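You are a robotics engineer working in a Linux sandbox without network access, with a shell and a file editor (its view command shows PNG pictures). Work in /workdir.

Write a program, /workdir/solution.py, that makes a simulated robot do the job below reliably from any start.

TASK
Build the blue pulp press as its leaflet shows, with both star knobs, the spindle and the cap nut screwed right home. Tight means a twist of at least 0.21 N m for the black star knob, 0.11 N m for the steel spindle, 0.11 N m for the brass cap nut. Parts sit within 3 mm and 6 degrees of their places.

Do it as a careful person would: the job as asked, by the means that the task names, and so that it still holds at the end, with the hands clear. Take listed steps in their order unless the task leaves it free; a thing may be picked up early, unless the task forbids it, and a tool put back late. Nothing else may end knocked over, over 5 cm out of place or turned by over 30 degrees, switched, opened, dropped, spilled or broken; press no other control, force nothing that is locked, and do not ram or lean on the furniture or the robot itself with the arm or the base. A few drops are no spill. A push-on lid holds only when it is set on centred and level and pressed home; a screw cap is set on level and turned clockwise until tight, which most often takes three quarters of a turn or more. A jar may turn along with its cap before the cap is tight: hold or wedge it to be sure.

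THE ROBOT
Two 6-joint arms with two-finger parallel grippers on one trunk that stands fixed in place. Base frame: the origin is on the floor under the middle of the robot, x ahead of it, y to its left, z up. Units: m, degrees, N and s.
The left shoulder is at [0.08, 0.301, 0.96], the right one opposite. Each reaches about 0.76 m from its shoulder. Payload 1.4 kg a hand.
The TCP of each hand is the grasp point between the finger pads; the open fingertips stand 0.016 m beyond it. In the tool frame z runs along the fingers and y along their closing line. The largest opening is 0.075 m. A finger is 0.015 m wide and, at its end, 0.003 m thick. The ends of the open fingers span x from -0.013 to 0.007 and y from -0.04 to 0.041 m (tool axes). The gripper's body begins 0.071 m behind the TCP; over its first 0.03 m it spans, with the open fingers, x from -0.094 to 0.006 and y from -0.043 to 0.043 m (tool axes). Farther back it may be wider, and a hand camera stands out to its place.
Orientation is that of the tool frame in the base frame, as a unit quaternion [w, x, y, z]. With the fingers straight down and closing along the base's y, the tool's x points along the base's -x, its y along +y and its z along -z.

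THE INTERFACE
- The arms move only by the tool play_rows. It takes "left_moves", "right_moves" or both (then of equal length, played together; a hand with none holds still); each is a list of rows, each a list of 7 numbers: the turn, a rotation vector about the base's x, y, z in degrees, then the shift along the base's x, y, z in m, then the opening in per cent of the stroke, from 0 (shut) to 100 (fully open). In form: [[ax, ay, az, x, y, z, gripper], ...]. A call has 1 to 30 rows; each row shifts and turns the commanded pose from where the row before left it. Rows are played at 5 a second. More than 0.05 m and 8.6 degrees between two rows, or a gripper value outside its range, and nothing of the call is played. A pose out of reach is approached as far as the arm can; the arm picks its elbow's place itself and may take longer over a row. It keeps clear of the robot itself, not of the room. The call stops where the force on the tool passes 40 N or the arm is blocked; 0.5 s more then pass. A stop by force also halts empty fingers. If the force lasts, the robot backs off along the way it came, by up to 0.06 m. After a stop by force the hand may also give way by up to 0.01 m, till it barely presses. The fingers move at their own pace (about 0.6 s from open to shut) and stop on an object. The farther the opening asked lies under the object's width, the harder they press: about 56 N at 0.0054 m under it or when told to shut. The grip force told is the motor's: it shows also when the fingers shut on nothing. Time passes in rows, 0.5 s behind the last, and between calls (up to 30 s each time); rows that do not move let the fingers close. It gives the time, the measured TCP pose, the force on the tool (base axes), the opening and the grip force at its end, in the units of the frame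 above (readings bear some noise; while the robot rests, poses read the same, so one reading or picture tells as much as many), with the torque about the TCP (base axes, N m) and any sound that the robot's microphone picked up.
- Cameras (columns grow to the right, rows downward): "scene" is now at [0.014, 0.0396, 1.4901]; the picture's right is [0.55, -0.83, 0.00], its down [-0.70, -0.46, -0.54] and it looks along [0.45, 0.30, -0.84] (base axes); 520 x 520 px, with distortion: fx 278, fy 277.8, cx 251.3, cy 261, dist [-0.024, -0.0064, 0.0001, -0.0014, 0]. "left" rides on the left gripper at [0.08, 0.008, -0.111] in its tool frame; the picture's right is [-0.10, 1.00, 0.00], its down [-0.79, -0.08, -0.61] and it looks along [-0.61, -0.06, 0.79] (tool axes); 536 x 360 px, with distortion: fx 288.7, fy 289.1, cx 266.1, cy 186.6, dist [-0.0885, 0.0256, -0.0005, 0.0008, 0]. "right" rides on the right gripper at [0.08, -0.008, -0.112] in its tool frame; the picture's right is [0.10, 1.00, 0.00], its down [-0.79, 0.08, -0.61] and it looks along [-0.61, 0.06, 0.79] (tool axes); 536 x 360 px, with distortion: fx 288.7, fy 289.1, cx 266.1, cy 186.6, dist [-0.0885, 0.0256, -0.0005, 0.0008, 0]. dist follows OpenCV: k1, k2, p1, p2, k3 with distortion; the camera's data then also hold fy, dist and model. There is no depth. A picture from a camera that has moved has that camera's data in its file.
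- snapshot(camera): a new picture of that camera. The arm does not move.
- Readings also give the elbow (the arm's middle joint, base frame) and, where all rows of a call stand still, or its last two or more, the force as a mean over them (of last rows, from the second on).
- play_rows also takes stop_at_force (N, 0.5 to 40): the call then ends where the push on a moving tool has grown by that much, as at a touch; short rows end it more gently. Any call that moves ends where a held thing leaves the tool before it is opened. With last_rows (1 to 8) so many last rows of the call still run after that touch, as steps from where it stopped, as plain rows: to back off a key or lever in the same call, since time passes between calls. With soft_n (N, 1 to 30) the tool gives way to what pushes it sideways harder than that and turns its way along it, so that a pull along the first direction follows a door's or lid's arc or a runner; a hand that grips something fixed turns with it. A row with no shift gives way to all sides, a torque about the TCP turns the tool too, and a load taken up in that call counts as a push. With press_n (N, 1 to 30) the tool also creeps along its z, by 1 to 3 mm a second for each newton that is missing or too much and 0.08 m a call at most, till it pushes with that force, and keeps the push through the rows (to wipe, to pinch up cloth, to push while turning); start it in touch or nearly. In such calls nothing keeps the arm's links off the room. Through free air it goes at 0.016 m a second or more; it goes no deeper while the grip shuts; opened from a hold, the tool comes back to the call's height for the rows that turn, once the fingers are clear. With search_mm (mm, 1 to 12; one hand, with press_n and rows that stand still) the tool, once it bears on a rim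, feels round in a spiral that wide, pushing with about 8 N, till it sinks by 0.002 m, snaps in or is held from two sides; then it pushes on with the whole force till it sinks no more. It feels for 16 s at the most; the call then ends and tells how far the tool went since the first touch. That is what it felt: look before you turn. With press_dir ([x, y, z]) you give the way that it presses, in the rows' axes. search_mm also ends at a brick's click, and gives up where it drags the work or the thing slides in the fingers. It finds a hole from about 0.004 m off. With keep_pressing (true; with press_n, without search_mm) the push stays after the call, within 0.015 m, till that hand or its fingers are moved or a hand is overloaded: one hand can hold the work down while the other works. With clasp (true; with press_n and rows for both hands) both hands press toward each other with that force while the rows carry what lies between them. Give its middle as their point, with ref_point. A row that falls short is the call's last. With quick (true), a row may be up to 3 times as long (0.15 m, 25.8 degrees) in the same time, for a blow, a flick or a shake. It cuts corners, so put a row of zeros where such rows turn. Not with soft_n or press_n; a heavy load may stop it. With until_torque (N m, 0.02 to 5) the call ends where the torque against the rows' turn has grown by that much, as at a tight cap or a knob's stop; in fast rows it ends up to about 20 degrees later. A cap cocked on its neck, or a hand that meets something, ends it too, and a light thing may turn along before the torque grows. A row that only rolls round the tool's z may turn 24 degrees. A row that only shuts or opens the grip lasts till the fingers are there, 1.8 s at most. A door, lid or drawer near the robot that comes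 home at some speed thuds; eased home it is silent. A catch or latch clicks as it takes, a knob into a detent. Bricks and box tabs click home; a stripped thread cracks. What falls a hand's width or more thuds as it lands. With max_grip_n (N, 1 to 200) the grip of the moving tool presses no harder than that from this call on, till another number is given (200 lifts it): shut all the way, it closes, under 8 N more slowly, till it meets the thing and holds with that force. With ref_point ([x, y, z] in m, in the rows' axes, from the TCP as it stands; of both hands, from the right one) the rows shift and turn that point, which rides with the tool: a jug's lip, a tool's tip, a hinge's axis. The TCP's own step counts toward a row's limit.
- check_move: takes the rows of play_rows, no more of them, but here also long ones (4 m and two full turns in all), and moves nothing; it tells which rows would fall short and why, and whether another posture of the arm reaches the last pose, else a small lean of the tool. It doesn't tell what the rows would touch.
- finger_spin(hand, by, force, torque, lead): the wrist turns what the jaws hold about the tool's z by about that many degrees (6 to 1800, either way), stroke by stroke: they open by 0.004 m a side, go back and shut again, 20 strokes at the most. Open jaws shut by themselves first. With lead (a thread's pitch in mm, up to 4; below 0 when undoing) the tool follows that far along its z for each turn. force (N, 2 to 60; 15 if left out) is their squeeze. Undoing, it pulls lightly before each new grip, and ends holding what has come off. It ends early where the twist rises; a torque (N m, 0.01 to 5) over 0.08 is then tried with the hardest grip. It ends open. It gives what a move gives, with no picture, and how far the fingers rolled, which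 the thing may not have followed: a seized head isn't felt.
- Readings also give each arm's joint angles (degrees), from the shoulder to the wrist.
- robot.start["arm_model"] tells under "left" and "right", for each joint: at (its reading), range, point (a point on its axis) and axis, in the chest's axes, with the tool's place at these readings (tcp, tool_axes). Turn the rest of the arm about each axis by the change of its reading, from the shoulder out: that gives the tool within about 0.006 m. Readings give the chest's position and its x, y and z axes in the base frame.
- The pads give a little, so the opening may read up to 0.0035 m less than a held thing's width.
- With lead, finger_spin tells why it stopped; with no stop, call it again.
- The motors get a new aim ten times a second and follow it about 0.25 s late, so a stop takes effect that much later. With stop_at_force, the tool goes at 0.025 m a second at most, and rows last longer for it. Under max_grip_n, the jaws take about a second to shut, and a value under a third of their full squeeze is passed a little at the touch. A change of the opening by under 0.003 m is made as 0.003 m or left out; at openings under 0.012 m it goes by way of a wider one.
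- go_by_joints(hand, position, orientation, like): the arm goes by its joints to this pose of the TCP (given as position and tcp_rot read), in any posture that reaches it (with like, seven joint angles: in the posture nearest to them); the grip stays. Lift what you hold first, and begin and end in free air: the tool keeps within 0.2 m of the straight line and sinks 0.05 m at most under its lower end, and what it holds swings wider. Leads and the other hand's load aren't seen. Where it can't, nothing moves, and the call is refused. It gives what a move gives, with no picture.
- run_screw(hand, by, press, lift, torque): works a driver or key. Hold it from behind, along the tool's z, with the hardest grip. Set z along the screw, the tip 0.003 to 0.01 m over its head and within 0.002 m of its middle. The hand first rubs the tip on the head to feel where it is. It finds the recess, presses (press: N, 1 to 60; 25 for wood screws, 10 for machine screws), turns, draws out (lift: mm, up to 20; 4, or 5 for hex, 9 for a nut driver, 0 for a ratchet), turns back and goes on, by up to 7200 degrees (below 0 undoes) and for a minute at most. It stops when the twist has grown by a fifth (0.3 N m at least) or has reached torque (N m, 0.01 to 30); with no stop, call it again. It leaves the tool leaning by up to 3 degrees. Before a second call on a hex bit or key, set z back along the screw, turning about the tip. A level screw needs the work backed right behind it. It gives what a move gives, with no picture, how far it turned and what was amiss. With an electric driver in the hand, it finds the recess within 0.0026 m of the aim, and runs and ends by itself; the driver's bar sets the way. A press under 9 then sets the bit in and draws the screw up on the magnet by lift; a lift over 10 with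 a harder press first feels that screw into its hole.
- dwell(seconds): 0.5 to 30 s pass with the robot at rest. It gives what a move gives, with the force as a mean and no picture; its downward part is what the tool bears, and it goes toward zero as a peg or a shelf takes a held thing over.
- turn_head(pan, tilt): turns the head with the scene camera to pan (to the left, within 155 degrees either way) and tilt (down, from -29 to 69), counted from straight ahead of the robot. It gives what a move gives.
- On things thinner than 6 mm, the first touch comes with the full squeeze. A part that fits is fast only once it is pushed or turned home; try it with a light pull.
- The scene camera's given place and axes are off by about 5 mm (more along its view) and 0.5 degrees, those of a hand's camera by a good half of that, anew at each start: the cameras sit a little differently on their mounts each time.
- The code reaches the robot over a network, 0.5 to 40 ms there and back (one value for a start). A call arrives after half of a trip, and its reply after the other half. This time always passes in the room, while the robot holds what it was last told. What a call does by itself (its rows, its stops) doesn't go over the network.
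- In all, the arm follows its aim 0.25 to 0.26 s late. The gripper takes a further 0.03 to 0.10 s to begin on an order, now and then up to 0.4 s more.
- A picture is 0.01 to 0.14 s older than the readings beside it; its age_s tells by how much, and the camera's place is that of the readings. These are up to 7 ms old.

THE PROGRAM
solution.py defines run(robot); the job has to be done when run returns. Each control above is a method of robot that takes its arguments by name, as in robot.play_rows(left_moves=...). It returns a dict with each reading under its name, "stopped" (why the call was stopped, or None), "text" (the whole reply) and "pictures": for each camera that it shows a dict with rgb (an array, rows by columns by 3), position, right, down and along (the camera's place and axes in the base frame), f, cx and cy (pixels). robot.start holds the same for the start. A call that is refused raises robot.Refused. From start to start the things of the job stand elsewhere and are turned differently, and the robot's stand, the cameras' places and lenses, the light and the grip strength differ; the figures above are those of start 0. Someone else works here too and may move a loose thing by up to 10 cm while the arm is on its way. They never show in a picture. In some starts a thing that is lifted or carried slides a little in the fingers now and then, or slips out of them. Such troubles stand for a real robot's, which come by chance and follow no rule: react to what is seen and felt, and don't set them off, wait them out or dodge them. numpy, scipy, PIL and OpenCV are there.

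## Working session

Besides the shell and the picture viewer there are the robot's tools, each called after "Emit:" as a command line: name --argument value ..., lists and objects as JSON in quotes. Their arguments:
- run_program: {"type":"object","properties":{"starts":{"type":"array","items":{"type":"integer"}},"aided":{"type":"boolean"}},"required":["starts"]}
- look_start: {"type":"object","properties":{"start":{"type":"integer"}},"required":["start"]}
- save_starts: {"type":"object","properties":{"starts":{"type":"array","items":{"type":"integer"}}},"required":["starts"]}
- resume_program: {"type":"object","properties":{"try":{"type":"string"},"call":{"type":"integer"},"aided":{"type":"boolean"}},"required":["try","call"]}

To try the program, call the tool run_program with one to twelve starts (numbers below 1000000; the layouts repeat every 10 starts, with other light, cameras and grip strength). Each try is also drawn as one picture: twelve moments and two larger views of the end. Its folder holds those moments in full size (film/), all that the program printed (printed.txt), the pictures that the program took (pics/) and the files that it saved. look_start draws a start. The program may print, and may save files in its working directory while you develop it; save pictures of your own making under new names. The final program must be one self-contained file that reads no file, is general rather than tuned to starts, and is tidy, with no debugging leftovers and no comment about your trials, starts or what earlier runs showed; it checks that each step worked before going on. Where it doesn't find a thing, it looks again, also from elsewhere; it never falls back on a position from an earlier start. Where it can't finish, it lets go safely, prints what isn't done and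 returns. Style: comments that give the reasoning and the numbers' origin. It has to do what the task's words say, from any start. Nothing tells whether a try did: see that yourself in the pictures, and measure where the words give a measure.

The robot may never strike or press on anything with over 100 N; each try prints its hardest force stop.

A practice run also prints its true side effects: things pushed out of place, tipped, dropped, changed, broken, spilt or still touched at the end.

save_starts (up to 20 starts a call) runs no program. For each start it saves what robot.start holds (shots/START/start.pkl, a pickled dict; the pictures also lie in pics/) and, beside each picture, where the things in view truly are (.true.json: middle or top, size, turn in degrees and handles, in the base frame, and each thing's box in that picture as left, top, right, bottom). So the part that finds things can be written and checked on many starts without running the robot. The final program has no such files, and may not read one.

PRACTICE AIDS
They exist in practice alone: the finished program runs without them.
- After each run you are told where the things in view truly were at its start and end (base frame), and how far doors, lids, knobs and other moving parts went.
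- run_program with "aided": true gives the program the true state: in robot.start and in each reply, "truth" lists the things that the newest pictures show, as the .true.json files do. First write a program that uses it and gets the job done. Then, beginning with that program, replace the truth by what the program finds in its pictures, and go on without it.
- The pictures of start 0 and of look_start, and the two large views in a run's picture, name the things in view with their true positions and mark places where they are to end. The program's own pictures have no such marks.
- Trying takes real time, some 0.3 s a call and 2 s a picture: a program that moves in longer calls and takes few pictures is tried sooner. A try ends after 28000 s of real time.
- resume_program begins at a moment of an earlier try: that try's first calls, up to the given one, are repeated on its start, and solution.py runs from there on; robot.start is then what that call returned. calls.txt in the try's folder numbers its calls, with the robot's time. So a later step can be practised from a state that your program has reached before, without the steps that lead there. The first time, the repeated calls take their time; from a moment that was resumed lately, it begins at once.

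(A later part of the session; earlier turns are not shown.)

```bash
cd /workdir && wc -l src/*.py dev/*.py && cat src/10_shapes.py src/20_parts.py src/30_kinematics.py
```

```text
   342 src/10_shapes.py
    88 src/20_parts.py
   140 src/30_kinematics.py
   173 src/40_vision.py
   192 src/45_search.py
   217 src/50_arm.py
   166 src/60_room.py
   325 src/70_survey.py
   157 src/75_planning.py
   245 src/80_handling.py
    55 src/85_screwing.py
    98 src/90_run.py
   103 dev/log.py
    28 dev/t_go.py
    41 dev/t_knob.py
    26 dev/t_settle.py
    19 dev/t_survey.py
    41 dev/t_sync.py
  2456 total
"""Builds the blue pulp press in the order of its leaflet.

Lengths are in m and angles in degrees, but shapes are drawn up in mm. A pose is a
4 x 4 matrix; most functions also take whole stacks of them.
"""
import copy
import functools
import itertools
from typing import NamedTuple

import cv2
import numpy as np
from scipy.optimize import least_squares
from scipy.sparse.csgraph import dijkstra
from scipy.spatial import ConvexHull, cKDTree
from scipy.spatial.distance import cdist
from scipy.spatial.transform import Rotation

MM = 0.001


# ---------------------------------------------------------------------------- poses

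def shift(x=0.0, y=0.0, z=0.0):
    x, y, z = np.broadcast_arrays(x, y, z)
    T = np.tile(np.eye(4), x.shape + (1, 1))
    T[..., :3, 3] = np.stack([x, y, z], -1)
    return T


def turn(axis, degrees):
    a = np.radians(degrees)
    i, j = {"x": (1, 2), "y": (2, 0), "z": (0, 1)}[axis]
    T = np.tile(np.eye(4), np.shape(a) + (1, 1))
    T[..., i, i] = T[..., j, j] = np.cos(a)
    T[..., j, i], T[..., i, j] = np.sin(a), -np.sin(a)
    return T


def pose(R, p):
    T = shift(*np.moveaxis(np.asarray(p, float), -1, 0))
    T[..., :3, :3] = R
    return T


def inverse(T):
    R = np.swapaxes(T[..., :3, :3], -1, -2)
    return pose(R, -(R @ T[..., :3, 3:])[..., 0])


def squared(T):
    """T with its axes at right angles again; rounding errors would grow with each update."""
    U, _, V = np.linalg.svd(T[:3, :3])
    return pose(U @ V, T[:3, 3])


def carried(T, points):
    """Points of the frame T, in the frame that T is given in."""
    moved = np.asarray(points) @ np.swapaxes(T[..., :3, :3], -1, -2)
    return moved + (T[..., :3, 3] if np.ndim(points) == 1 else T[..., None, :3, 3])


def nudged(T, twist):
    """T turned about its own origin (twist[:3]) and shifted (twist[3:]), in outer axes."""
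    R = Rotation.from_rotvec(twist[..., :3], degrees=True).as_matrix()
    return pose(R @ T[..., :3, :3], T[..., :3, 3] + twist[..., 3:])


def gap(A, B):
    """The twist that takes pose A to pose B."""
    R = B[..., :3, :3] @ np.swapaxes(A[..., :3, :3], -1, -2)
    return np.concatenate([Rotation.from_matrix(R).as_rotvec(degrees=True),
                           B[..., :3, 3] - A[..., :3, 3]], -1)


def norm(v):
    return np.sqrt(np.sum(np.square(v), -1))


def unit(v):
    return v / (norm(v)[..., None] + 1e-12)


def bearing(v):
    return np.degrees(np.arctan2(v[..., 1], v[..., 0]))


def wrapped(angle, period=360):
    return (angle + period / 2) % period - period / 2


def lean(T):
    """Angle between a pose's z and the vertical."""
    return np.degrees(np.arccos(np.clip(T[..., 2, 2], -1, 1)))


def grid(*axes):
    return [a.ravel() for a in np.meshgrid(*axes, indexing="ij")]


class Frame:
    """A pose that may ride on another: a part on the press or in a hand, a hand's camera."""

    def __init__(self, local, parent=None):
        self.local, self.parent = local, parent

    @property
    def T(self):
        return self.local if self.parent is None else self.parent.T @ self.local

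    @T.setter
    def T(self, T):
        self.local = squared(T if self.parent is None else inverse(self.parent.T) @ T)

    def attach(self, parent):
        T, self.parent = self.T, parent
        self.T = T

    def chain(self):
        return [self] + (self.parent.chain() if self.parent else [])


# --------------------------------------------------------------------------- solids
# One description of each thing serves for its edges in a picture, for what it hides
# and for the room that the arms have to leave it.

EDGE_STEP = 2 * MM      # about 3 px in a hand's close view: samples are near independent


def steps(length, least=2):
    """Evenly spread fractions along an edge."""
    n = max(least, int(length / EDGE_STEP))
    return (np.arange(n)[:, None] + 0.5) / n


class Tube:
    """A cylinder or cone about z. `seen` lists the edges worth matching: the rims at its
    bottom and top, the bore's rims over and under, and the sides."""

    def __init__(self, z0, z1, r, bore=0, top=None, at=np.eye(4), seen="btous"):
        self.z0, self.z1, self.r0, self.bore = z0 * MM, z1 * MM, r * MM, bore * MM
        self.r1 = self.r0 if top is None else top * MM
        self.at, self.seen = at, seen

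    def radius(self, z):
        return self.r0 + (self.r1 - self.r0) * (z - self.z0) / (self.z1 - self.z0)

    @staticmethod
    def ring(r, z):
        a = 2 * np.pi * steps(2 * np.pi * r, 12)
        c, s = np.cos(a), np.sin(a)
        return np.c_[r * c, r * s, z + 0 * a], np.c_[-s, c, 0 * a]

    def rims(self):
        for key, r, z in (("b", self.r0, self.z0), ("t", self.r1, self.z1),
                          ("o", self.bore, self.z1), ("u", self.bore, self.z0)):
            if key in self.seen and r > 0:
                yield self.ring(r, z)

    def skin(self):
        heights = np.linspace(self.z0, self.z1, 2 + int((self.z1 - self.z0) / (15 * MM)))
        return np.concatenate([self.ring(self.radius(z), z)[0][::4] for z in heights])

    def sides(self, eye):
        r, d = self.radius(eye[2]), norm(eye[:2])
        if "s" in self.seen and abs(r) < d:
            for a in np.arctan2(eye[1], eye[0]) + np.array([-1, 1]) * np.arccos(r / d):
                u = np.array([np.cos(a), np.sin(a)])
                yield segment(np.r_[self.r0 * u, self.z0], np.r_[self.r1 * u, self.z1])

    def blocks(self, P, D, slack):
        """Whether the segments from P to P + D run through it, deeper than `slack`."""
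        dz = np.where(np.abs(D[:, 2]) < 1e-9, 1e-9, D[:, 2])
        ends = (np.array([[self.z0 + slack], [self.z1 - slack]]) - P[:, 2]) / dz
        t0, t1 = np.maximum(ends.min(0), 0), np.minimum(ends.max(0), 1)
        p, d = P[:, :2], D[:, :2]
        nearest = np.clip(-(p * d).sum(1) / ((d * d).sum(1) + 1e-15), t0, t1)
        t = np.stack([t0, nearest, t1])
        r = norm(p + d * t[..., None])
        inside = (r < self.radius(P[:, 2] + t * dz) - slack).any(0)
        return (t1 > t0) & inside & (r.max(0) > (self.bore + slack if self.bore else -1))

    def distance(self, P):
        r, z = norm(P[:, :2]), P[:, 2]
        aside = r - self.radius(np.clip(z, self.z0, self.z1))
        return outside(np.maximum(aside, self.bore - r) if self.bore else aside,
                       np.maximum(z - self.z1, self.z0 - z))


class Hull:
    """The convex body round some points, with no edges to match."""

    def __init__(self, corners, at=np.eye(4)):
        self.corners, self.at = np.array(corners) * MM, at
        self.planes = np.unique(ConvexHull(self.corners).equations.round(9), axis=0)

    def rims(self):
        return ()

    def sides(self, eye):
        return ()

    def skin(self):
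        return self.corners

    def blocks(self, P, D, slack):
        rate = D @ self.planes[:, :3].T
        rate[np.abs(rate) < 1e-9] = 1e-9
        t = -(P @ self.planes[:, :3].T + self.planes[:, 3] + slack) / rate
        return np.where(rate < 0, t, 0).max(1) < np.where(rate > 0, t, 1).min(1).clip(None, 1)

    def distance(self, P):
        return (P @ self.planes[:, :3].T + self.planes[:, 3]).max(1)


class Prism(Hull):
    """A convex outline drawn up along z."""

    def __init__(self, z0, z1, outline, at=np.eye(4), seen="bts"):
        super().__init__([(x, y, z) for z in (z0, z1) for x, y in outline], at)
        self.loops, self.seen = self.corners.reshape(2, -1, 3), seen

    def rims(self):
        for key, loop in zip("bt", self.loops):
            if key in self.seen:
                sides = np.roll(loop, -1, 0) - loop
                run = np.r_[0, np.cumsum(norm(sides))]
                along = steps(run[-1])[:, 0] * run[-1]
                i = np.searchsorted(run, along) - 1
                yield loop[i] + unit(sides[i]) * (along - run[i])[:, None], unit(sides[i])

    def sides(self, eye):
        if "s" in self.seen:
            low, high = self.loops
            a = wrapped(bearing(low - eye) - bearing(low.mean(0) - eye))
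            for i in (a.argmin(), a.argmax()):
                yield segment(low[i], high[i])

    def skin(self):
        return np.concatenate([self.corners] + [P[::5] for P, _ in self.rims()])


class Outline(Hull):
    """A line of edges that hides nothing."""

    def __init__(self, corners, at=np.eye(4)):
        self.corners, self.at = np.array(corners) * MM, at

    def rims(self):
        return [segment(a, b) for a, b in zip(self.corners, self.corners[1:])]

    def blocks(self, P, D, slack):
        return np.zeros(len(P), bool)

    def distance(self, P):
        return np.ones(len(P))


def segment(a, b):
    t = steps(norm(b - a))
    return a + t * (b - a), np.tile(unit(b - a), (len(t), 1))


def outside(a, b):
    """Distance from a body, given the distances across it and along it."""
    return np.where((a > 0) & (b > 0), np.hypot(a, b), np.maximum(a, b))


def rounded(centres, r):
    """Outline round circles of radius r whose centres are listed anticlockwise."""
    c = np.array(centres, float)
    facing = bearing(np.roll(c, -1, 0) - c) - 90
    points = []
    for centre, start, end in zip(c, np.roll(facing, 1), facing):
        a = np.radians(start + np.linspace(0, (end - start) % 360, 5))
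        points += list(centre + r * np.c_[np.cos(a), np.sin(a)])
    return points


def box(x0, x1, y0, y1, r=0):
    corners = [(x1 - r, y0 + r), (x1 - r, y1 - r), (x0 + r, y1 - r), (x0 + r, y0 + r)]
    return rounded(corners, r) if r else corners


def at(x=0, y=0, z=0):
    return shift(x * MM, y * MM, z * MM)


class Shape:
    """Solids that make up one rigid thing."""

    def __init__(self, *solids):
        self.solids = [(s, inverse(s.at)) for s in solids]
        self.skin = np.concatenate([carried(s.at, s.skin()) for s in solids])
        self.centre = (self.skin.min(0) + self.skin.max(0)) / 2
        self.radius = norm(self.skin - self.centre).max()
        self.rims = [(np.zeros((0, 3)),) * 2]
        for s in solids:
            middle = s.skin().mean(0)[2]
            for P, tangent in s.rims():
                # Where a rim only runs through a neighbouring solid there is no edge.
                probe = carried(s.at, P + [0, 0, MM] * np.sign(middle - P[:, 2:]))
                open_ = np.ones(len(P), bool)
                for other, back in self.solids:
                    if other is not s:
                        open_ &= other.distance(carried(back, probe)) > -0.1 * MM
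                self.rims.append((carried(s.at, P[open_]), tangent[open_] @ s.at[:3, :3].T))

    def edges(self, eye):
        """Points on its edges as seen from `eye`, and the edges' directions there."""
        found = self.rims + [(carried(s.at, P), tangent @ s.at[:3, :3].T)
                             for s, back in self.solids for P, tangent in s.sides(carried(back, eye))]
        return [np.concatenate(a) for a in zip(*found)]

    def hides(self, P, eye):
        hidden = np.zeros(len(P), bool)
        near = np.flatnonzero(passing(P, eye, self.centre[None])[:, 0] < self.radius + MM)
        for s, back in self.solids if len(near) else ():
            Q = carried(back, P[near])
            hidden[near] |= s.blocks(Q, carried(back, eye) - Q, 0.3 * MM)
        return hidden

    def distance(self, P):
        return np.min([s.distance(carried(back, P)) for s, back in self.solids], 0)


def passing(P, eye, centres):
    """How near the lines of sight from `eye` to the points P pass the centres."""
    D, C = P - eye, centres - eye
    along, length = D @ C.T, (D * D).sum(1)[:, None] + 1e-12
    t = np.clip(along / length, 0, 1)
    return np.sqrt(np.maximum((C * C).sum(1) - 2 * t * along + t * t * length, 0))


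class Thing(Frame):
    def __init__(self, name, shape, T, parent=None):
        super().__init__(T, parent)
        self.name, self.shape = name, shape

    def hides(self, P, eye):
        back = inverse(self.T)
        return self.shape.hides(carried(back, P), carried(back, eye))


# ------------------------------------------------------------------------ the press
# Sizes in mm, measured in close pictures of the parts. Each part's origin is the middle
# of its underside as it sits in the press. The base's x runs through both rods and its
# tongue points along -y.

RODS = (-75, 75)
ROD_TOP = 176
CUP_RING = -82.4

SHAPES = {
    "base": Shape(
        Prism(0, 11.5, box(-97.7, 97.7, -53.7, 53.7, 18), seen="bt"),
        Prism(0, 11.5, box(-30.8, 30.8, -112.7, 0, 18), seen="bt"),
        Tube(11.5, 16.8, 24.5, 22.4, at=at(y=CUP_RING), seen="o"),
        Tube(11.5, 46, 39.2, top=30.3, seen="bs"),
        Tube(46, 52.5, 48.4, seen=""),
        Tube(46, 61, 51.7, 48.2, seen="btos"),
        *[Tube(11.5, 62, 15.4, top=11.9, at=at(x)) for x in RODS],
        *[Tube(62, ROD_TOP, 4, at=at(x), seen="ts") for x in RODS]),
    "cup": Shape(Tube(1.4, 32.4, 20, 19.9, top=23, seen="btos"), Tube(0, 2, 19, seen="")),
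    "dish": Shape(
        Tube(0, 21.6, 46, 43, seen="btos"), Tube(0, 4, 43, seen="t"), Tube(4, 13, 3, seen="s"),
        Tube(45, 74.4, 5, at=at(z=7.3) @ turn("x", 90), seen="ts"),
        *[Prism(4, 12, box(35, 43, -4, 4), at=turn("z", a), seen="")
          for a in (45, 135, 225, 315)]),
    "disc": Shape(Tube(0, 14, 29, 4.1)),
    "basket": Shape(Tube(0, 60, 34, 31)),
    "ram": Shape(Tube(0, 8, 30), Tube(8, 60, 10.6)),
    "pillar": Shape(Tube(0, 80, 10, 5.3)),
    "yoke": Shape(
        Prism(0, 18, box(-66, -10, -10, 10), seen="bt"),
        Prism(0, 18, box(10, 66, -10, 10), seen="bt"),
        Tube(0, 18, 17.9, 8, seen="bts"), Tube(18, 22, 13, 9, seen="btos"),
        *[Tube(0, 18, 14.9, 4.5, at=at(x)) for x in RODS]),
    "knob": Shape(
        Prism(7, 21, rounded([(10.8 * np.sin(a), -10.8 * np.cos(a))
                              for a in np.radians(range(0, 360, 72))], 5.7)),
        Tube(0, 7, 9, seen="bs"), Tube(20.5, 21, 4, seen="t")),
    "spindle": Shape(
        Tube(0, 2, 4.8, top=6.4, seen="b"), Tube(2, 37, 6.5, seen="s"), Tube(37, 53, 14.2),
        Tube(53, 76, 4.9, seen="ts"), Tube(76, 86, 2.9, seen="ts")),
    "wheel": Shape(Tube(0.5, 7.5, 40, 31), Tube(0, 23.7, 13.1, 5.4, seen="tos")),
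    "nut": Shape(Tube(0, 12, 12.5), Tube(12, 15.8, 11.1, top=9, seen="s"),
                 Tube(15.8, 19.6, 9, top=3, seen="s")),
    "holder": Shape(
        Prism(0, 7.5, box(-26, 26, -75, 75, 6), seen="bt"),
        Tube(7.5, 47, 14, 8, at=at(y=52), seen="btos"),
        *[Tube(7.5, 30, 3.5, at=at(y=y), seen="") for y in (-4, -54)]),
    "leaflet": Shape(
        Prism(-8, 0, box(-213, 213, -5, 320), at=at(z=6) @ turn("x", 56), seen=""),
        Outline([(-213, 100, 0), (-213, 0, 0), (213, 0, 0), (213, 100, 0)],
                at=at(z=6) @ turn("x", 52))),
}


class Part(NamedTuple):
    """How a part is held and where it goes; lengths in mm."""
    pinch: float        # height at which the fingers take it
    width: float        # its width there
    squeeze: float      # N
    weight: float       # N, from its size and material
    host: str           # the part that guides it to its place
    seats: list         # that place, in the host's frame
    entry: float        # height over the seat at which the host begins to guide it
    play: float         # how far off centre it still goes in
    turns: int = 0      # how many turned positions look and fit alike; 0 for a round part
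    thread: float = 0   # height over the seat at which it stops sliding and must be turned
    pitch: float = 0
    tight: float = 0    # N m, as the task asks


# In the order of the leaflet.
PARTS = {
    "cup": Part(24, 45, 12, 0.2, "base", [at(y=CUP_RING, z=11.5)], 5.3, 2),
    "dish": Part(16, 6, 40, 0.8, "base", [at(z=52.5)], 8.5, 2, turns=1),
    "disc": Part(12.5, 58, 25, 0.3, "dish", [at(z=4)], 9, 1),
    "basket": Part(48, 68, 25, 0.8, "dish", [at(z=4)], 14, 1),
    "ram": Part(54, 21, 30, 0.3, "basket", [at(z=14)], 46, 1),
    "pillar": Part(60, 20, 30, 0.5, "base", [at(x, z=62) for x in RODS], ROD_TOP - 62, 1.3),
    "yoke": Part(15, 36, 40, 0.8, "base", [at(z=142)], ROD_TOP - 142, 0.8, turns=2),
    "knob": Part(15.5, 32, 20, 0.2, "base", [at(x, z=160) for x in RODS], ROD_TOP - 160, 1,
                 thread=7.5, pitch=1.25, tight=0.21),
    "spindle": Part(47, 29, 30, 0.8, "yoke", [at(z=-15)], 37, 1, thread=28, pitch=4, tight=0.11),
    "wheel": Part(21, 26, 30, 0.4, "spindle", [at(z=53)], 33, 1),
    "nut": Part(14, 25, 20, 0.3, "spindle", [at(z=77)], 9, 1, thread=6, pitch=1, tight=0.11),
}


# ----------------------------------------------------------------------- the arms' build
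# From robot.start["arm_model"]. Of the seven joints that are read, the third never moves;
# the other six are: swing, shoulder, elbow, and the wrist's pitch, yaw and roll.
# `side` is 1 for the left arm and -1 for the right, its mirror image.

SIDES = {"left": 1, "right": -1}
LOWEST = np.array([-148, -88, 2, -88, 2, -118.0])
HIGHEST = np.array([173, 118, 175, 88, 178, 118.0])
UPPER_ARM, FOREARM, WRIST = 0.264, np.hypot(0.245, 0.06), 0.074
CROOK = np.degrees(np.arctan2(0.06, 0.245))     # the elbow's reading with the arm straight
TOOL = shift(0.044, 0, 0.1663)                  # the TCP, from where yaw and roll axes meet
STIFFNESS = np.radians([80, 80, 80, 10, 10, 10])    # N m a degree, from force against lag
DOWN = turn("y", 180)                           # fingers down, camera towards -x
WIDEST = 0.075


def shoulder(side):
    return np.array([0.06, 0.3 * side, 0.96])


def links(side, q):
    """The frames that follow the six joints. Each link lies along its frame's z."""
    q = np.moveaxis(q, -1, 0)
    swing = shift(*shoulder(side)) @ turn("z", -side * q[0])
    upper = swing @ shift(0.02) @ turn("y", q[1])
    fore = upper @ shift(z=UPPER_ARM) @ turn("y", q[2] - CROOK)
    pitch = fore @ shift(z=FOREARM) @ turn("y", q[3] + CROOK)
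    yaw = pitch @ shift(z=WRIST) @ turn("x", -side * (q[4] - 90))
    return swing, upper, fore, pitch, yaw, yaw @ turn("z", -side * q[5])


def tool_pose(side, q):
    return links(side, q)[5] @ TOOL


def jacobian(side, q, point=None):
    """The tool's twist (at `point`, else at the TCP) for one degree of each joint."""
    frames = links(side, q)
    point = (frames[5] @ TOOL)[:3, 3] if point is None else point
    columns = []
    for T, axis, sign in zip(frames, (2, 1, 1, 1, 0, 2), (-side, 1, 1, 1, -side, -side)):
        w = sign * T[:3, axis]
        columns.append(np.r_[w, np.radians(np.cross(w, point - T[:3, 3]))])
    return np.array(columns).T


def joints_for(side, T):
    """Joint angles for a tool pose, elbow up. Out of reach, the arm comes out straight."""
    x, z = T[..., :3, 0], T[..., :3, 2]
    wrist = (T @ inverse(TOOL))[..., :3, 3] - shoulder(side)
    swing = turn("z", bearing(wrist))
    out, across = swing[..., :3, 0], swing[..., :3, 1]
    pitch = np.arctan2((z * out).sum(-1), z[..., 2]) % (2 * np.pi)
    a = norm(wrist[..., :2]) - 0.02 - WRIST * np.sin(pitch)
    b = wrist[..., 2] - WRIST * np.cos(pitch)
    bend = np.arccos(np.clip((a * a + b * b - UPPER_ARM ** 2 - FOREARM ** 2)
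                             / (2 * UPPER_ARM * FOREARM), -1, 1))
    lift = np.arctan2(a, b) - np.arctan2(FOREARM * np.sin(bend),
                                         UPPER_ARM + FOREARM * np.cos(bend))
    yaw = np.arccos(np.clip(-side * (z * across).sum(-1), -1, 1))
    x0 = (swing @ turn("y", np.degrees(pitch)))[..., :3, 0]
    roll = -side * np.arctan2((np.cross(x0, x) * z).sum(-1), (x0 * x).sum(-1))
    lift, bend, pitch, yaw, roll = np.degrees([lift, bend, pitch, yaw, roll])
    return np.stack([-side * bearing(wrist), lift, bend + CROOK,
                     pitch - lift - bend - CROOK, yaw, roll], -1)


def leeway(q):
    """Degrees to the nearest joint limit. An elbow within 10 degrees of straight counts as
    one, for there the robot's own solution strays, and so does a wrist near gimbal lock."""
    low = np.maximum(LOWEST, [-180, -180, CROOK + 10, -180, 15, -180])
    high = np.minimum(HIGHEST, [180, 180, 180, 180, 165, 180])
    return np.minimum(q - low, high - q).min(-1)


# The hand in its tool frame, in mm, measured in pictures. A finger is a wedge; its sections
# are (z, back edge's x, thickness), and its front face lies at x = 7.
FINGER = [(16, -6, 3), (-12, -30, 7.5), (-54, -67, 25), (-70, -80, 25)]
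# The left hand's finger outlines as its camera sees them, y counted from each pad's face.
FINGER_OUTLINES = {
    -1: [(-38, -1.1, -22.4), (-5.6, 0.6, 13.9), (5.7, 0, 16.3), (7.1, -2.2, 15.7),
         (7.1, -7.1, -11.6), (6.9, -24.8, -53.4), (7, -24.7, -61)],
    1: [(-29.8, 1, -13.6), (-5.9, 0.2, 14.9), (5.5, 0.6, 17.1), (6.8, 2.9, 16.5),
        (7.2, 7.6, -11.7), (6.5, 24, -49.2), (4.7, 25.3, -66)]}


def hand_shape(opening):
    """Fingers and rail, for what they hide."""
    solids = [Prism(-90, -66, box(-94, 8, -50, 50), seen="")]
    for sign in (-1, 1):
        for pair in zip(FINGER, FINGER[1:]):
            solids.append(Hull([(x, sign * y, z) for z, back, thick in pair
                                for x in (back - 1, 8) for y in (0, thick + 1)],
                               shift(y=sign * opening / 2)))
    return Shape(*solids)


def finger_outlines(side, opening):
    return Shape(*[Outline(np.array(line) * [1, side, 1], shift(y=sign * side * opening / 2))
                   for sign, line in FINGER_OUTLINES.items()])


def finger_balls(opening):
    balls = []
    for z in (14, 7, -1, -11, -23, -37, -51, -63):
        back, thick = (np.interp(-z, [-f[0] for f in FINGER], [f[i] for f in FINGER])
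                       for i in (1, 2))
        r = max(thick / 2, 2)
        for x in np.linspace(back + r, 7 - r, 3 if z > 5 else 4):
            balls += [(x, sign * (opening / MM / 2 + r), z, r) for sign in (-1, 1)]
    return np.array(balls) * MM


def body_balls(side):
    """Balls (x, y, z, radius) that cover the arm short of its fingers, link by link."""
    hand = [(x, y, -80, 13) for x in (-4, -24, -44, -64, -84) for y in (-34, -12, 12, 34)]
    hand += [(-44, 0, -105, 30), (-44, 0, -135, 30), (-82, 0, -97, 16),
             (87, 8 * side, -120, 19), (62, 6 * side, -123, 8), (45, 4 * side, -124, 8),
             (28, 3 * side, -125, 8), (10, 0, -125, 10)]
    upper = [(0, 0, z, 48) for z in (150, 205, 264)]
    fore = [(-58 * (1 - z / 252), 0, z, 40) for z in range(0, 250, 50)] + [(0, 0, 252, 43)]
    pitch = [(0, 0, 74, 35), (-55, 0, 74, 37), (-45, 0, 30, 30)]
    return [np.array(b) * MM for b in (upper, fore, pitch, hand)]


def arm_balls(side, q, extra=np.zeros((0, 4))):
    """The arm as balls in the base frame, with `extra` ones that ride on the tool."""
    frames = links(side, q)
    upper, fore, pitch, hand = body_balls(side)
    groups = [(frames[1], upper), (frames[2], fore), (frames[3], pitch),
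              (frames[5] @ TOOL, np.r_[hand, extra])]
    return (np.concatenate([carried(T, b[:, :3]) for T, b in groups], -2),
            np.concatenate([b[:, 3] for _, b in groups]))


# The robot's own trunk: the beam that carries both shoulders and the post of its head.
TRUNK = Thing("trunk", Shape(Prism(700, 905, box(-70, 155, -430, 430), seen=""),
                             Tube(900, 1450, 45, at=at(-30), seen="")), np.eye(4))
```

```bash
cd /workdir && cat src/40_vision.py src/45_search.py
```

```text
# --------------------------------------------------------------------------- pictures

class View:
    """A picture, the frame of its camera, and the hands and arms that stood in its way."""

    def __init__(self, picture, camera, hands, balls):
        self.rgb, self.camera, self.hands, self.balls = picture["rgb"], camera, hands, balls
        self.focal = np.array([picture["f"], picture["fy"]])
        self.middle = np.array([picture["cx"], picture["cy"]])
        self.lens = picture["dist"]
        self.size = np.array(self.rgb.shape[1::-1])
        self.slope = slopes(self.rgb)

    @property
    def eye(self):
        return self.camera.T[:3, 3]

    def project(self, P):
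        """Pixels of points; those behind the camera or far aside land outside the picture."""
        C = carried(inverse(self.camera.T), P)
        xy = C[..., :2] / np.maximum(C[..., 2:], 1e-6)
        x, y, rr = xy[..., 0], xy[..., 1], np.square(xy).sum(-1)
        k1, k2, p1, p2, k3 = self.lens
        bent = (xy * (1 + rr * (k1 + rr * (k2 + rr * k3)))[..., None]
                + np.stack([2 * p1 * x * y + p2 * (rr + 2 * x * x),
                            2 * p2 * x * y + p1 * (rr + 2 * y * y)], -1))
        return np.where((rr < 2.2)[..., None], bent * self.focal + self.middle, -99.0)

    def inside(self, uv):
        return ((uv > 3) & (uv < self.size - 4)).all(-1)

    def shows(self, P, things):
        """Which of the points are in the picture with nothing in front of them."""
        shown = self.inside(self.project(P))
        shown[shown] = in_sight(P[shown], self.eye, self.hands + list(things), self.balls)
        return shown

    def edges(self, thing, things):
        """A thing's visible edge points, their pixels, the normals there, and how much each
        counts: samples that lie within 3 px of each other tell nothing new."""
        T = thing.T
        P, tangent = thing.shape.edges(carried(inverse(T), self.eye))
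        P, tangent = carried(T, P), tangent @ T[:3, :3].T
        shown = self.shows(P, things)
        P, tangent = P[shown], tangent[shown]
        uv = self.project(P)
        along = (self.project(P + 0.1 * EDGE_STEP * tangent) - uv) * 10
        return P, uv, unit(along)[:, ::-1] * [-1, 1], np.minimum(norm(along) / 3, 1)

    def contrast(self, uv, normal):
        """The colour's slope across and along the expected edges."""
        gx, gy = (sampled(g, uv) for g in self.slope)
        nx, ny = normal[..., :1], normal[..., 1:]
        return norm(gx * nx + gy * ny), norm(gx * ny - gy * nx)

    def match(self, uv, normal, reach):
        """Offset to the best edge within `reach` px along each normal, and its clearness."""
        offsets = np.arange(-reach, reach + 0.01, 0.5)
        a, b = self.contrast(uv[:, None] + offsets[:, None] * normal[:, None], normal[:, None])
        peak = np.zeros(a.shape, bool)
        peak[:, 1:-1] = (a[:, 1:-1] > a[:, :-2]) & (a[:, 1:-1] >= a[:, 2:])
        merit = (peak & (a > 1.5 * b)) * np.minimum(a, CLEAR_EDGE)
        merit = merit * np.exp(-2 * (offsets / reach) ** 2)
        i, j = np.arange(len(uv)), merit.argmax(1).clip(1, len(offsets) - 2)
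        before, top, after = a[i, j - 1], a[i, j], a[i, j + 1]
        summit = 0.25 * (before - after) / np.minimum(before - 2 * top + after, -1e-9)
        found = merit[i, j] > 0
        return (np.where(found, offsets[j] + summit, 0),
                found * np.clip((top - FAINT_EDGE) / (CLEAR_EDGE - FAINT_EDGE), 0, 1))


# Slopes as a share of the local brightness for each px: the cameras' grain stays under the
# first figure, and the outline of a white part on the white table reaches about half the second.
FAINT_EDGE, CLEAR_EDGE = 0.02, 0.09


def slopes(rgb):
    smooth = cv2.GaussianBlur(rgb.astype(np.float32), (0, 0), 0.7)
    level = cv2.GaussianBlur(smooth.mean(2), (0, 0), 3)[..., None] + 30
    return [cv2.Scharr(smooth, -1, *d) / (32 * level) for d in ((1, 0), (0, 1))]


def sampled(image, uv):
    """An image's values at a table of pixels."""
    return cv2.remap(image, uv.astype(np.float32), None, cv2.INTER_LINEAR)


def in_sight(P, eye, things, balls):
    clear = (passing(P, eye, balls[:, :3]) > balls[:, 3]).all(1)
    for thing in things:
        clear[clear] = ~thing.hides(P[clear], eye)
    return clear


def spread(turns=(0, 0, 0), shifts=(0, 0, 0)):
    """How far a frame may be off: one column of twist for each unit of its prior."""
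    return np.diag(np.r_[np.broadcast_to(turns, 3), np.broadcast_to(shifts, 3) * MM])


def fit(views, subjects, things, freedom, reaches=(8, 8, 5, 5, 3, 3, 2, 2)):
    """Moves the frames in `freedom` till the subjects' edges lie on those of the pictures.

    `things` may hide them. Returns the share of each subject's edges that was found, the
    length of edge in view (in samples), and each frame's remaining covariance.
    """
    ends = np.cumsum([A.shape[1] for A in freedom.values()])
    blocks = {frame: slice(end - A.shape[1], end)
              for (frame, A), end in zip(freedom.items(), ends)}
    state = np.zeros(ends[-1])
    for reach in reaches:
        rows, offsets, weights = [np.zeros((0, len(state)))], [[]], [[]]
        found, in_view = dict.fromkeys(subjects, 0), dict.fromkeys(subjects, 1e-9)
        for view, thing in itertools.product(views, subjects):
            P, uv, normal, share = view.edges(thing, things)
            if len(P) == 0:
                continue
            offset, clear = view.match(uv, normal, reach)
            found[thing] += share @ ((np.abs(offset) < 1) * np.minimum(4 * clear, 1))
            in_view[thing] += share.sum()
            pull = np.stack([((view.project(P + 1e-5 * e) - uv) * normal).sum(1) / 1e-5
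                             for e in np.eye(3)], 1)
            J = np.zeros((len(P), len(state)))
            for sign, chain in ((1, thing.chain()), (-1, view.camera.chain())):
                for frame in (f for f in chain if f in freedom):
                    lever = np.radians(np.cross(P - frame.T[:3, 3], pull))
                    J[:, blocks[frame]] += sign * np.c_[lever, pull] @ freedom[frame]
            rows.append(J), offsets.append(offset), weights.append(share * clear)
        J, offset, weight = map(np.concatenate, (rows, offsets, weights))
        step = np.zeros(len(state))
        for _ in range(4):
            w = weight / (1 + ((offset - J @ step) / (reach / 4)) ** 2)
            information = J.T @ (J * w[:, None]) + np.eye(len(state))
            step = np.linalg.solve(information, J.T @ (w * offset) - state)
        state += step
        changes = {f: inverse(f.T) @ nudged(f.T, A @ step[blocks[f]]) for f, A in freedom.items()}
        for frame, change in changes.items():
            frame.local = squared(frame.local @ change)
    doubt = np.linalg.inv(information)
    return ({t: found[t] / in_view[t] for t in subjects}, in_view,
            {f: A @ doubt[blocks[f], blocks[f]] @ A.T for f, A in freedom.items()})


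def hunt(views, subjects, things, frame, twists):
    """Gives `frame` the one of many small twists that lays most edges on the pictures'."""
    motions = nudged(frame.T, twists) @ inverse(frame.T)
    merit = np.zeros(len(twists))
    for view in views:
        riding = frame in view.camera.chain()
        for thing in subjects:
            P, _, normal, share = view.edges(thing, things)
            every = max(1, len(P) // 120)
            if len(P):
                uv = view.project(carried(inverse(motions) if riding else motions, P[::every]))
                a, b = view.contrast(uv, normal[None, ::every])
                merit += every * np.clip(a - b, 0, CLEAR_EDGE / 2) @ share[::every]
    frame.T = nudged(frame.T, twists[merit.argmax()])


def twist_grid(*directions):
    """All sums of multiples: each direction is (twist, how many times either way)."""
    counts = grid(*[np.arange(-n, n + 1) for _, n in directions])
    return sum(np.outer(c, twist) for c, (twist, _) in zip(counts, directions))


def turning(axis, degrees, about=np.zeros(3)):
    """A small turn as a twist; `about` is its centre, from the frame's origin."""
    return degrees * np.r_[axis, np.radians(np.cross(about, axis))]


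def sliding(axis, mm):
    return np.r_[0, 0, 0, np.asarray(axis) * mm * MM]


# ------------------------------------------------------------ finding things on the table

# Ranges of brightness, warmth (log red over blue) and greenness, with the table as white.
MATERIALS = {
    "blue": ((0.15, 0.6), (-1.1, -0.4), (-0.05, 0.22)),
    "wood": ((0.4, 1.05), (0.35, 0.95), (-0.02, 0.14)),
    "brass": ((0.3, 1.3), (0.45, 2.5), (0.14, 0.8)),
    "red": ((0.15, 0.55), (0.6, 1.7), (-0.8, -0.22)),
    "black": ((-1, 0.35), (-0.25, 0.25), (-0.12, 0.18)),
    "steel": ((0.2, 2), (-0.25, 0.25), (-0.06, 0.22)),
    "white": ((0.55, 1.5), (-0.12, 0.12), (-0.06, 0.06)),
}
MADE_OF = dict(base="blue", yoke="blue", holder="wood", ram="wood", nut="brass", wheel="red",
               knob="black", cup="white", disc="white", dish="steel", basket="steel",
               pillar="steel", spindle="steel")


def tints(view, centre):
    """A picture's brightness, warmth and greenness against the table round `centre`."""
    x, y = grid(*[np.linspace(-0.3, 0.3, 40)] * 2)
    P = centre + np.c_[x, y, 0 * x]
    smooth = cv2.GaussianBlur(view.rgb.astype(np.float32), (0, 0), 0.8)
    uv = view.project(P[view.shows(P, [])])
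    seen = sampled(smooth, uv[None])[0] if len(uv) > 50 else smooth.reshape(-1, 3)
    seen = seen[np.argsort(seen.sum(1))]
    rgb = smooth / np.median(seen[int(0.55 * len(seen)):int(0.9 * len(seen))], 0)
    r, g, b = np.log(rgb + 0.02).transpose(2, 0, 1)
    return np.dstack([rgb.mean(2), r - b, g - (r + b) / 2])


def likeness(tint, material):
    """1 inside a material's ranges, fading to 0 just outside."""
    low, high = np.array(MATERIALS[material], np.float32).T
    return np.clip(1 - (np.maximum(low - tint, tint - high) / [0.08, 0.1, 0.04]).max(-1), 0, 1)


def innards(shape):
    """Points well inside a shape: from any side they show its colour."""
    low, high = shape.skin.min(0), shape.skin.max(0)
    P = np.random.default_rng(0).uniform(low, high, (4000, 3))
    depth = -shape.distance(P)
    return P[depth > min(0.5 * depth.max(), 3 * MM)][:40]


class Chart:
    """Pictures laid on level planes over the table and averaged. An edge or a colour stays
    sharp only on the plane at its own height, so a shape can be slid over all of them."""

    CELL = 2 * MM

    def __init__(self, views, origin, size, known=()):
        self.views, self.origin = views, origin
        self.cells = (np.array(size) / (4 * self.CELL)).astype(int) * 4
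        self.tints = [tints(v, origin[:3, 3]) for v in views]
        self.open = [self.unblocked(v, known) for v in views]
        self.layers = {}

    def place(self, i, j, z=0.0):
        """The pose of cell (i, j), which counts along the origin's x and y."""
        middle = (self.cells - 1) / 2
        return self.origin @ shift((i - middle[0]) * self.CELL, (j - middle[1]) * self.CELL, z)

    def unblocked(self, view, known):
        """Where a picture shows neither the robot itself nor things that are known."""
        u, v = grid(*[np.arange(2, n, 4.0) for n in view.size])
        lens = np.c_[np.diag(view.focal), view.middle]
        xy = cv2.undistortPoints(np.c_[u, v][:, None], np.r_[lens, [[0, 0, 1]]], view.lens)[:, 0]
        rays = unit(np.c_[xy, np.ones(len(xy))]) @ view.camera.T[:3, :3].T
        far = (view.eye[2] - self.origin[2, 3]) / np.maximum(-rays[:, 2:], 0.2)
        clear = in_sight(view.eye + rays * far, view.eye, view.hands + list(known), view.balls)
        clear = cv2.erode(np.float32(clear.reshape(len(set(u)), -1).T), np.ones((3, 3)),
                          borderValue=0)
        return cv2.resize(clear, tuple(view.size))

    def laid(self, z):
        """For each picture, its pixels on the plane at height z and how much they count."""
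        i, j = np.meshgrid(*[np.arange(1.5, n, 4) for n in self.cells], indexing="ij")
        P = self.place(i, j, z)[..., :3, 3]
        for view, clear in zip(self.views, self.open):
            uv = view.project(P).astype(np.float32)
            sight = view.eye - P
            detail = view.focal[0] * MM * np.sqrt(np.abs(sight[..., 2]) / norm(sight) ** 3)
            weight = cv2.erode(np.float32(sampled(clear, uv) * np.minimum(detail, 0.8)),
                               np.ones((3, 3)))
            yield [cv2.resize(a, tuple(self.cells[::-1])) for a in (uv, weight)]

    def layer(self, z, cue):
        """The mean over the pictures of a cue on the plane at z mm."""
        if (z, cue) not in self.layers:
            total, weights = 0, 0.05
            for view, tint, (uv, weight) in zip(self.views, self.tints, self.laid(z * MM)):
                if cue == "edges":
                    # Complex numbers, their angle twice that of the edge's normal.
                    gy, gx = slopes(sampled(view.rgb, uv))
                    xx, yy, xy = (cv2.GaussianBlur((a * b).sum(2), (0, 0), 0.7)
                                  for a, b in ((gx, gx), (gy, gy), (gx, gy)))
                    value = (xx - yy + 2j * xy) / (xx + yy + (2 * FAINT_EDGE) ** 2)
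                elif cue == "glints":
                    # Bare steel is full of small lights and darks; shadows are smooth.
                    busy = np.minimum(np.hypot(*map(norm, view.slope)) / CLEAR_EDGE, 1)
                    bare = cv2.erode(np.float32(likeness(tint, "steel")), np.ones((3, 3)))
                    value = sampled(cv2.GaussianBlur(busy * bare, (0, 0), 1), uv)
                elif cue == "vivid":
                    value = np.float32(norm(sampled(tint, uv)[..., 1:] - [0, 0.05]) > 0.4)
                else:
                    value = likeness(sampled(tint, uv), cue)
                total, weights = total + value * weight, weights + weight
            self.layers[z, cue] = np.complex64(total / weights)
        return self.layers[z, cue]

    def slide(self, cue, P, factors=1):
        """For each cell, the mean of a cue at points P from it, each times its factor."""
        total, step = np.zeros(self.cells, np.complex64), 4 if cue == "edges" else 8
        for p, factor in zip(P, np.complex64(factors * np.ones(len(P)))):
            layer = self.layer(step * int(round(p[2] / MM / step)), cue)
            d = np.rint(p[:2] / self.CELL).astype(int).clip(-self.cells, self.cells)
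            here, there = (tuple(map(slice, np.maximum(e, 0), self.cells + np.minimum(e, 0)))
                           for e in (-d, d))
            total[here] += layer[there] * factor
        return total.real / len(P)

    def candidates(self, name, rest, yaws, count):
        """The likeliest poses of a part that rests as in `rest`, turned by one of the yaws."""
        shape = SHAPES[name]
        above = carried(inverse(rest), carried(rest, shape.centre) + [0, 0, 1])
        P, tangent = shape.edges(above)
        keep = ~shape.hides(P, above) & (np.abs(tangent @ rest[2, :3]) < 0.4)
        every = 1 + keep.sum() // 100
        P, tangent, inner = P[keep][::every], tangent[keep][::every], innards(shape)
        a = np.linspace(0, 2 * np.pi, 30, endpoint=False)
        round_it = shape.centre + np.c_[0 * a, 30 * np.sin(a), 58 * np.cos(a)] * MM
        merit = []
        for T in turn("z", np.array(yaws, float)) @ rest:
            if name == "spindle":
                # It mirrors the table and is too small to show an outline from afar.
                merit.append(self.slide("glints", carried(T, inner))
                             - self.slide("glints", carried(T, round_it)))
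            else:
                factors = -np.exp(-2j * np.radians(bearing(tangent @ T[:3, :3].T)))
                hue = self.slide(MADE_OF[name], carried(T, inner[:12]))
                merit.append(self.slide("edges", carried(T, P), factors) * np.minimum(hue / 0.6, 1))
        best, yaw, found = np.max(merit, 0), np.array(yaws)[np.argmax(merit, 0)], []
        while len(found) < count and best.max() > 0.03:
            i, j = np.unravel_index(best.argmax(), best.shape)
            found.append(self.place(i, j) @ turn("z", yaw[i, j]) @ rest)
            cv2.circle(best, (int(j), int(i)), int(0.6 * shape.radius / self.CELL), 0, -1)
        return found

    def colour_share(self, thing, things):
        """How much of a thing has its material's colour, where it is in sight."""
        P, shares = carried(thing.T, innards(thing.shape)), [[0]]
        for view, tint in zip(self.views, self.tints):
            uv = view.project(P[view.shows(P, things)])
            if len(uv):
                shares.append(likeness(sampled(tint, uv[None])[0], MADE_OF[thing.name]))
        return np.concatenate(shares).mean()


# The spindle mirrors the table, so its outline is faint. But its highlights run round the
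# thread and along collar and shaft, and next to it the picture is quiet.
HIGHLIGHTS = Shape(
    *[solid for solid, _ in SHAPES["spindle"].solids],
    *[Tube(z, z + 1, 6.6, seen="b") for z in range(4, 36, 4)],
    *[Outline([(r, 0, z0), (r, 0, z1)], turn("z", a))
      for r, z0, z1, step in ((14.3, 38, 52, 36), (5, 55, 75, 60)) for a in range(0, 360, step)])
HALO = Shape(Tube(-4, 33, 10.5), Tube(33, 57, 18.5), Tube(57, 90, 8.5))


def spindle_merits(view, things, poses, moves):
    """A table of the evidence for the spindle at each pose, shifted by each of the moves.
    It counts in edge samples: about 60 in a good close view, and up to 25 by chance."""
    gx, gy = view.slope
    xx, yy, xy = (cv2.GaussianBlur((a * b).sum(2), (0, 0), 1)
                  for a, b in ((gx, gx), (gy, gy), (gx, gy)))
    energy = (xx + yy) / 2
    lines = np.dstack([(xx - yy) / 2, xy]) / (energy + (1.5 * FAINT_EDGE) ** 2)[..., None]
    busy = energy / (energy + (2 * FAINT_EDGE) ** 2)
    merits = np.zeros((len(poses), len(moves)))
    for merit, T in zip(merits, poses):
        marks, halo = Thing("", HIGHLIGHTS, T), Thing("", HALO, T)
        P, _, normal, share = view.edges(marks, things + [marks])
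        if len(P):
            twice = np.radians(2 * bearing(normal[::2]))
            seen = sampled(lines, view.project(P[::2] + moves[:, None]))
            merit += (seen[..., 0] * np.cos(twice) + seen[..., 1] * np.sin(twice) - 0.1) @ share[::2] * 2
        P, _, _, share = view.edges(halo, things)
        outline = np.flatnonzero(~halo.hides(P + (P - view.eye) / 2, view.eye))[::3]
        if len(outline):
            merit -= (sampled(busy, view.project(P[outline] + moves[:, None])) - 0.2) @ share[outline] * 3
    return merits
```

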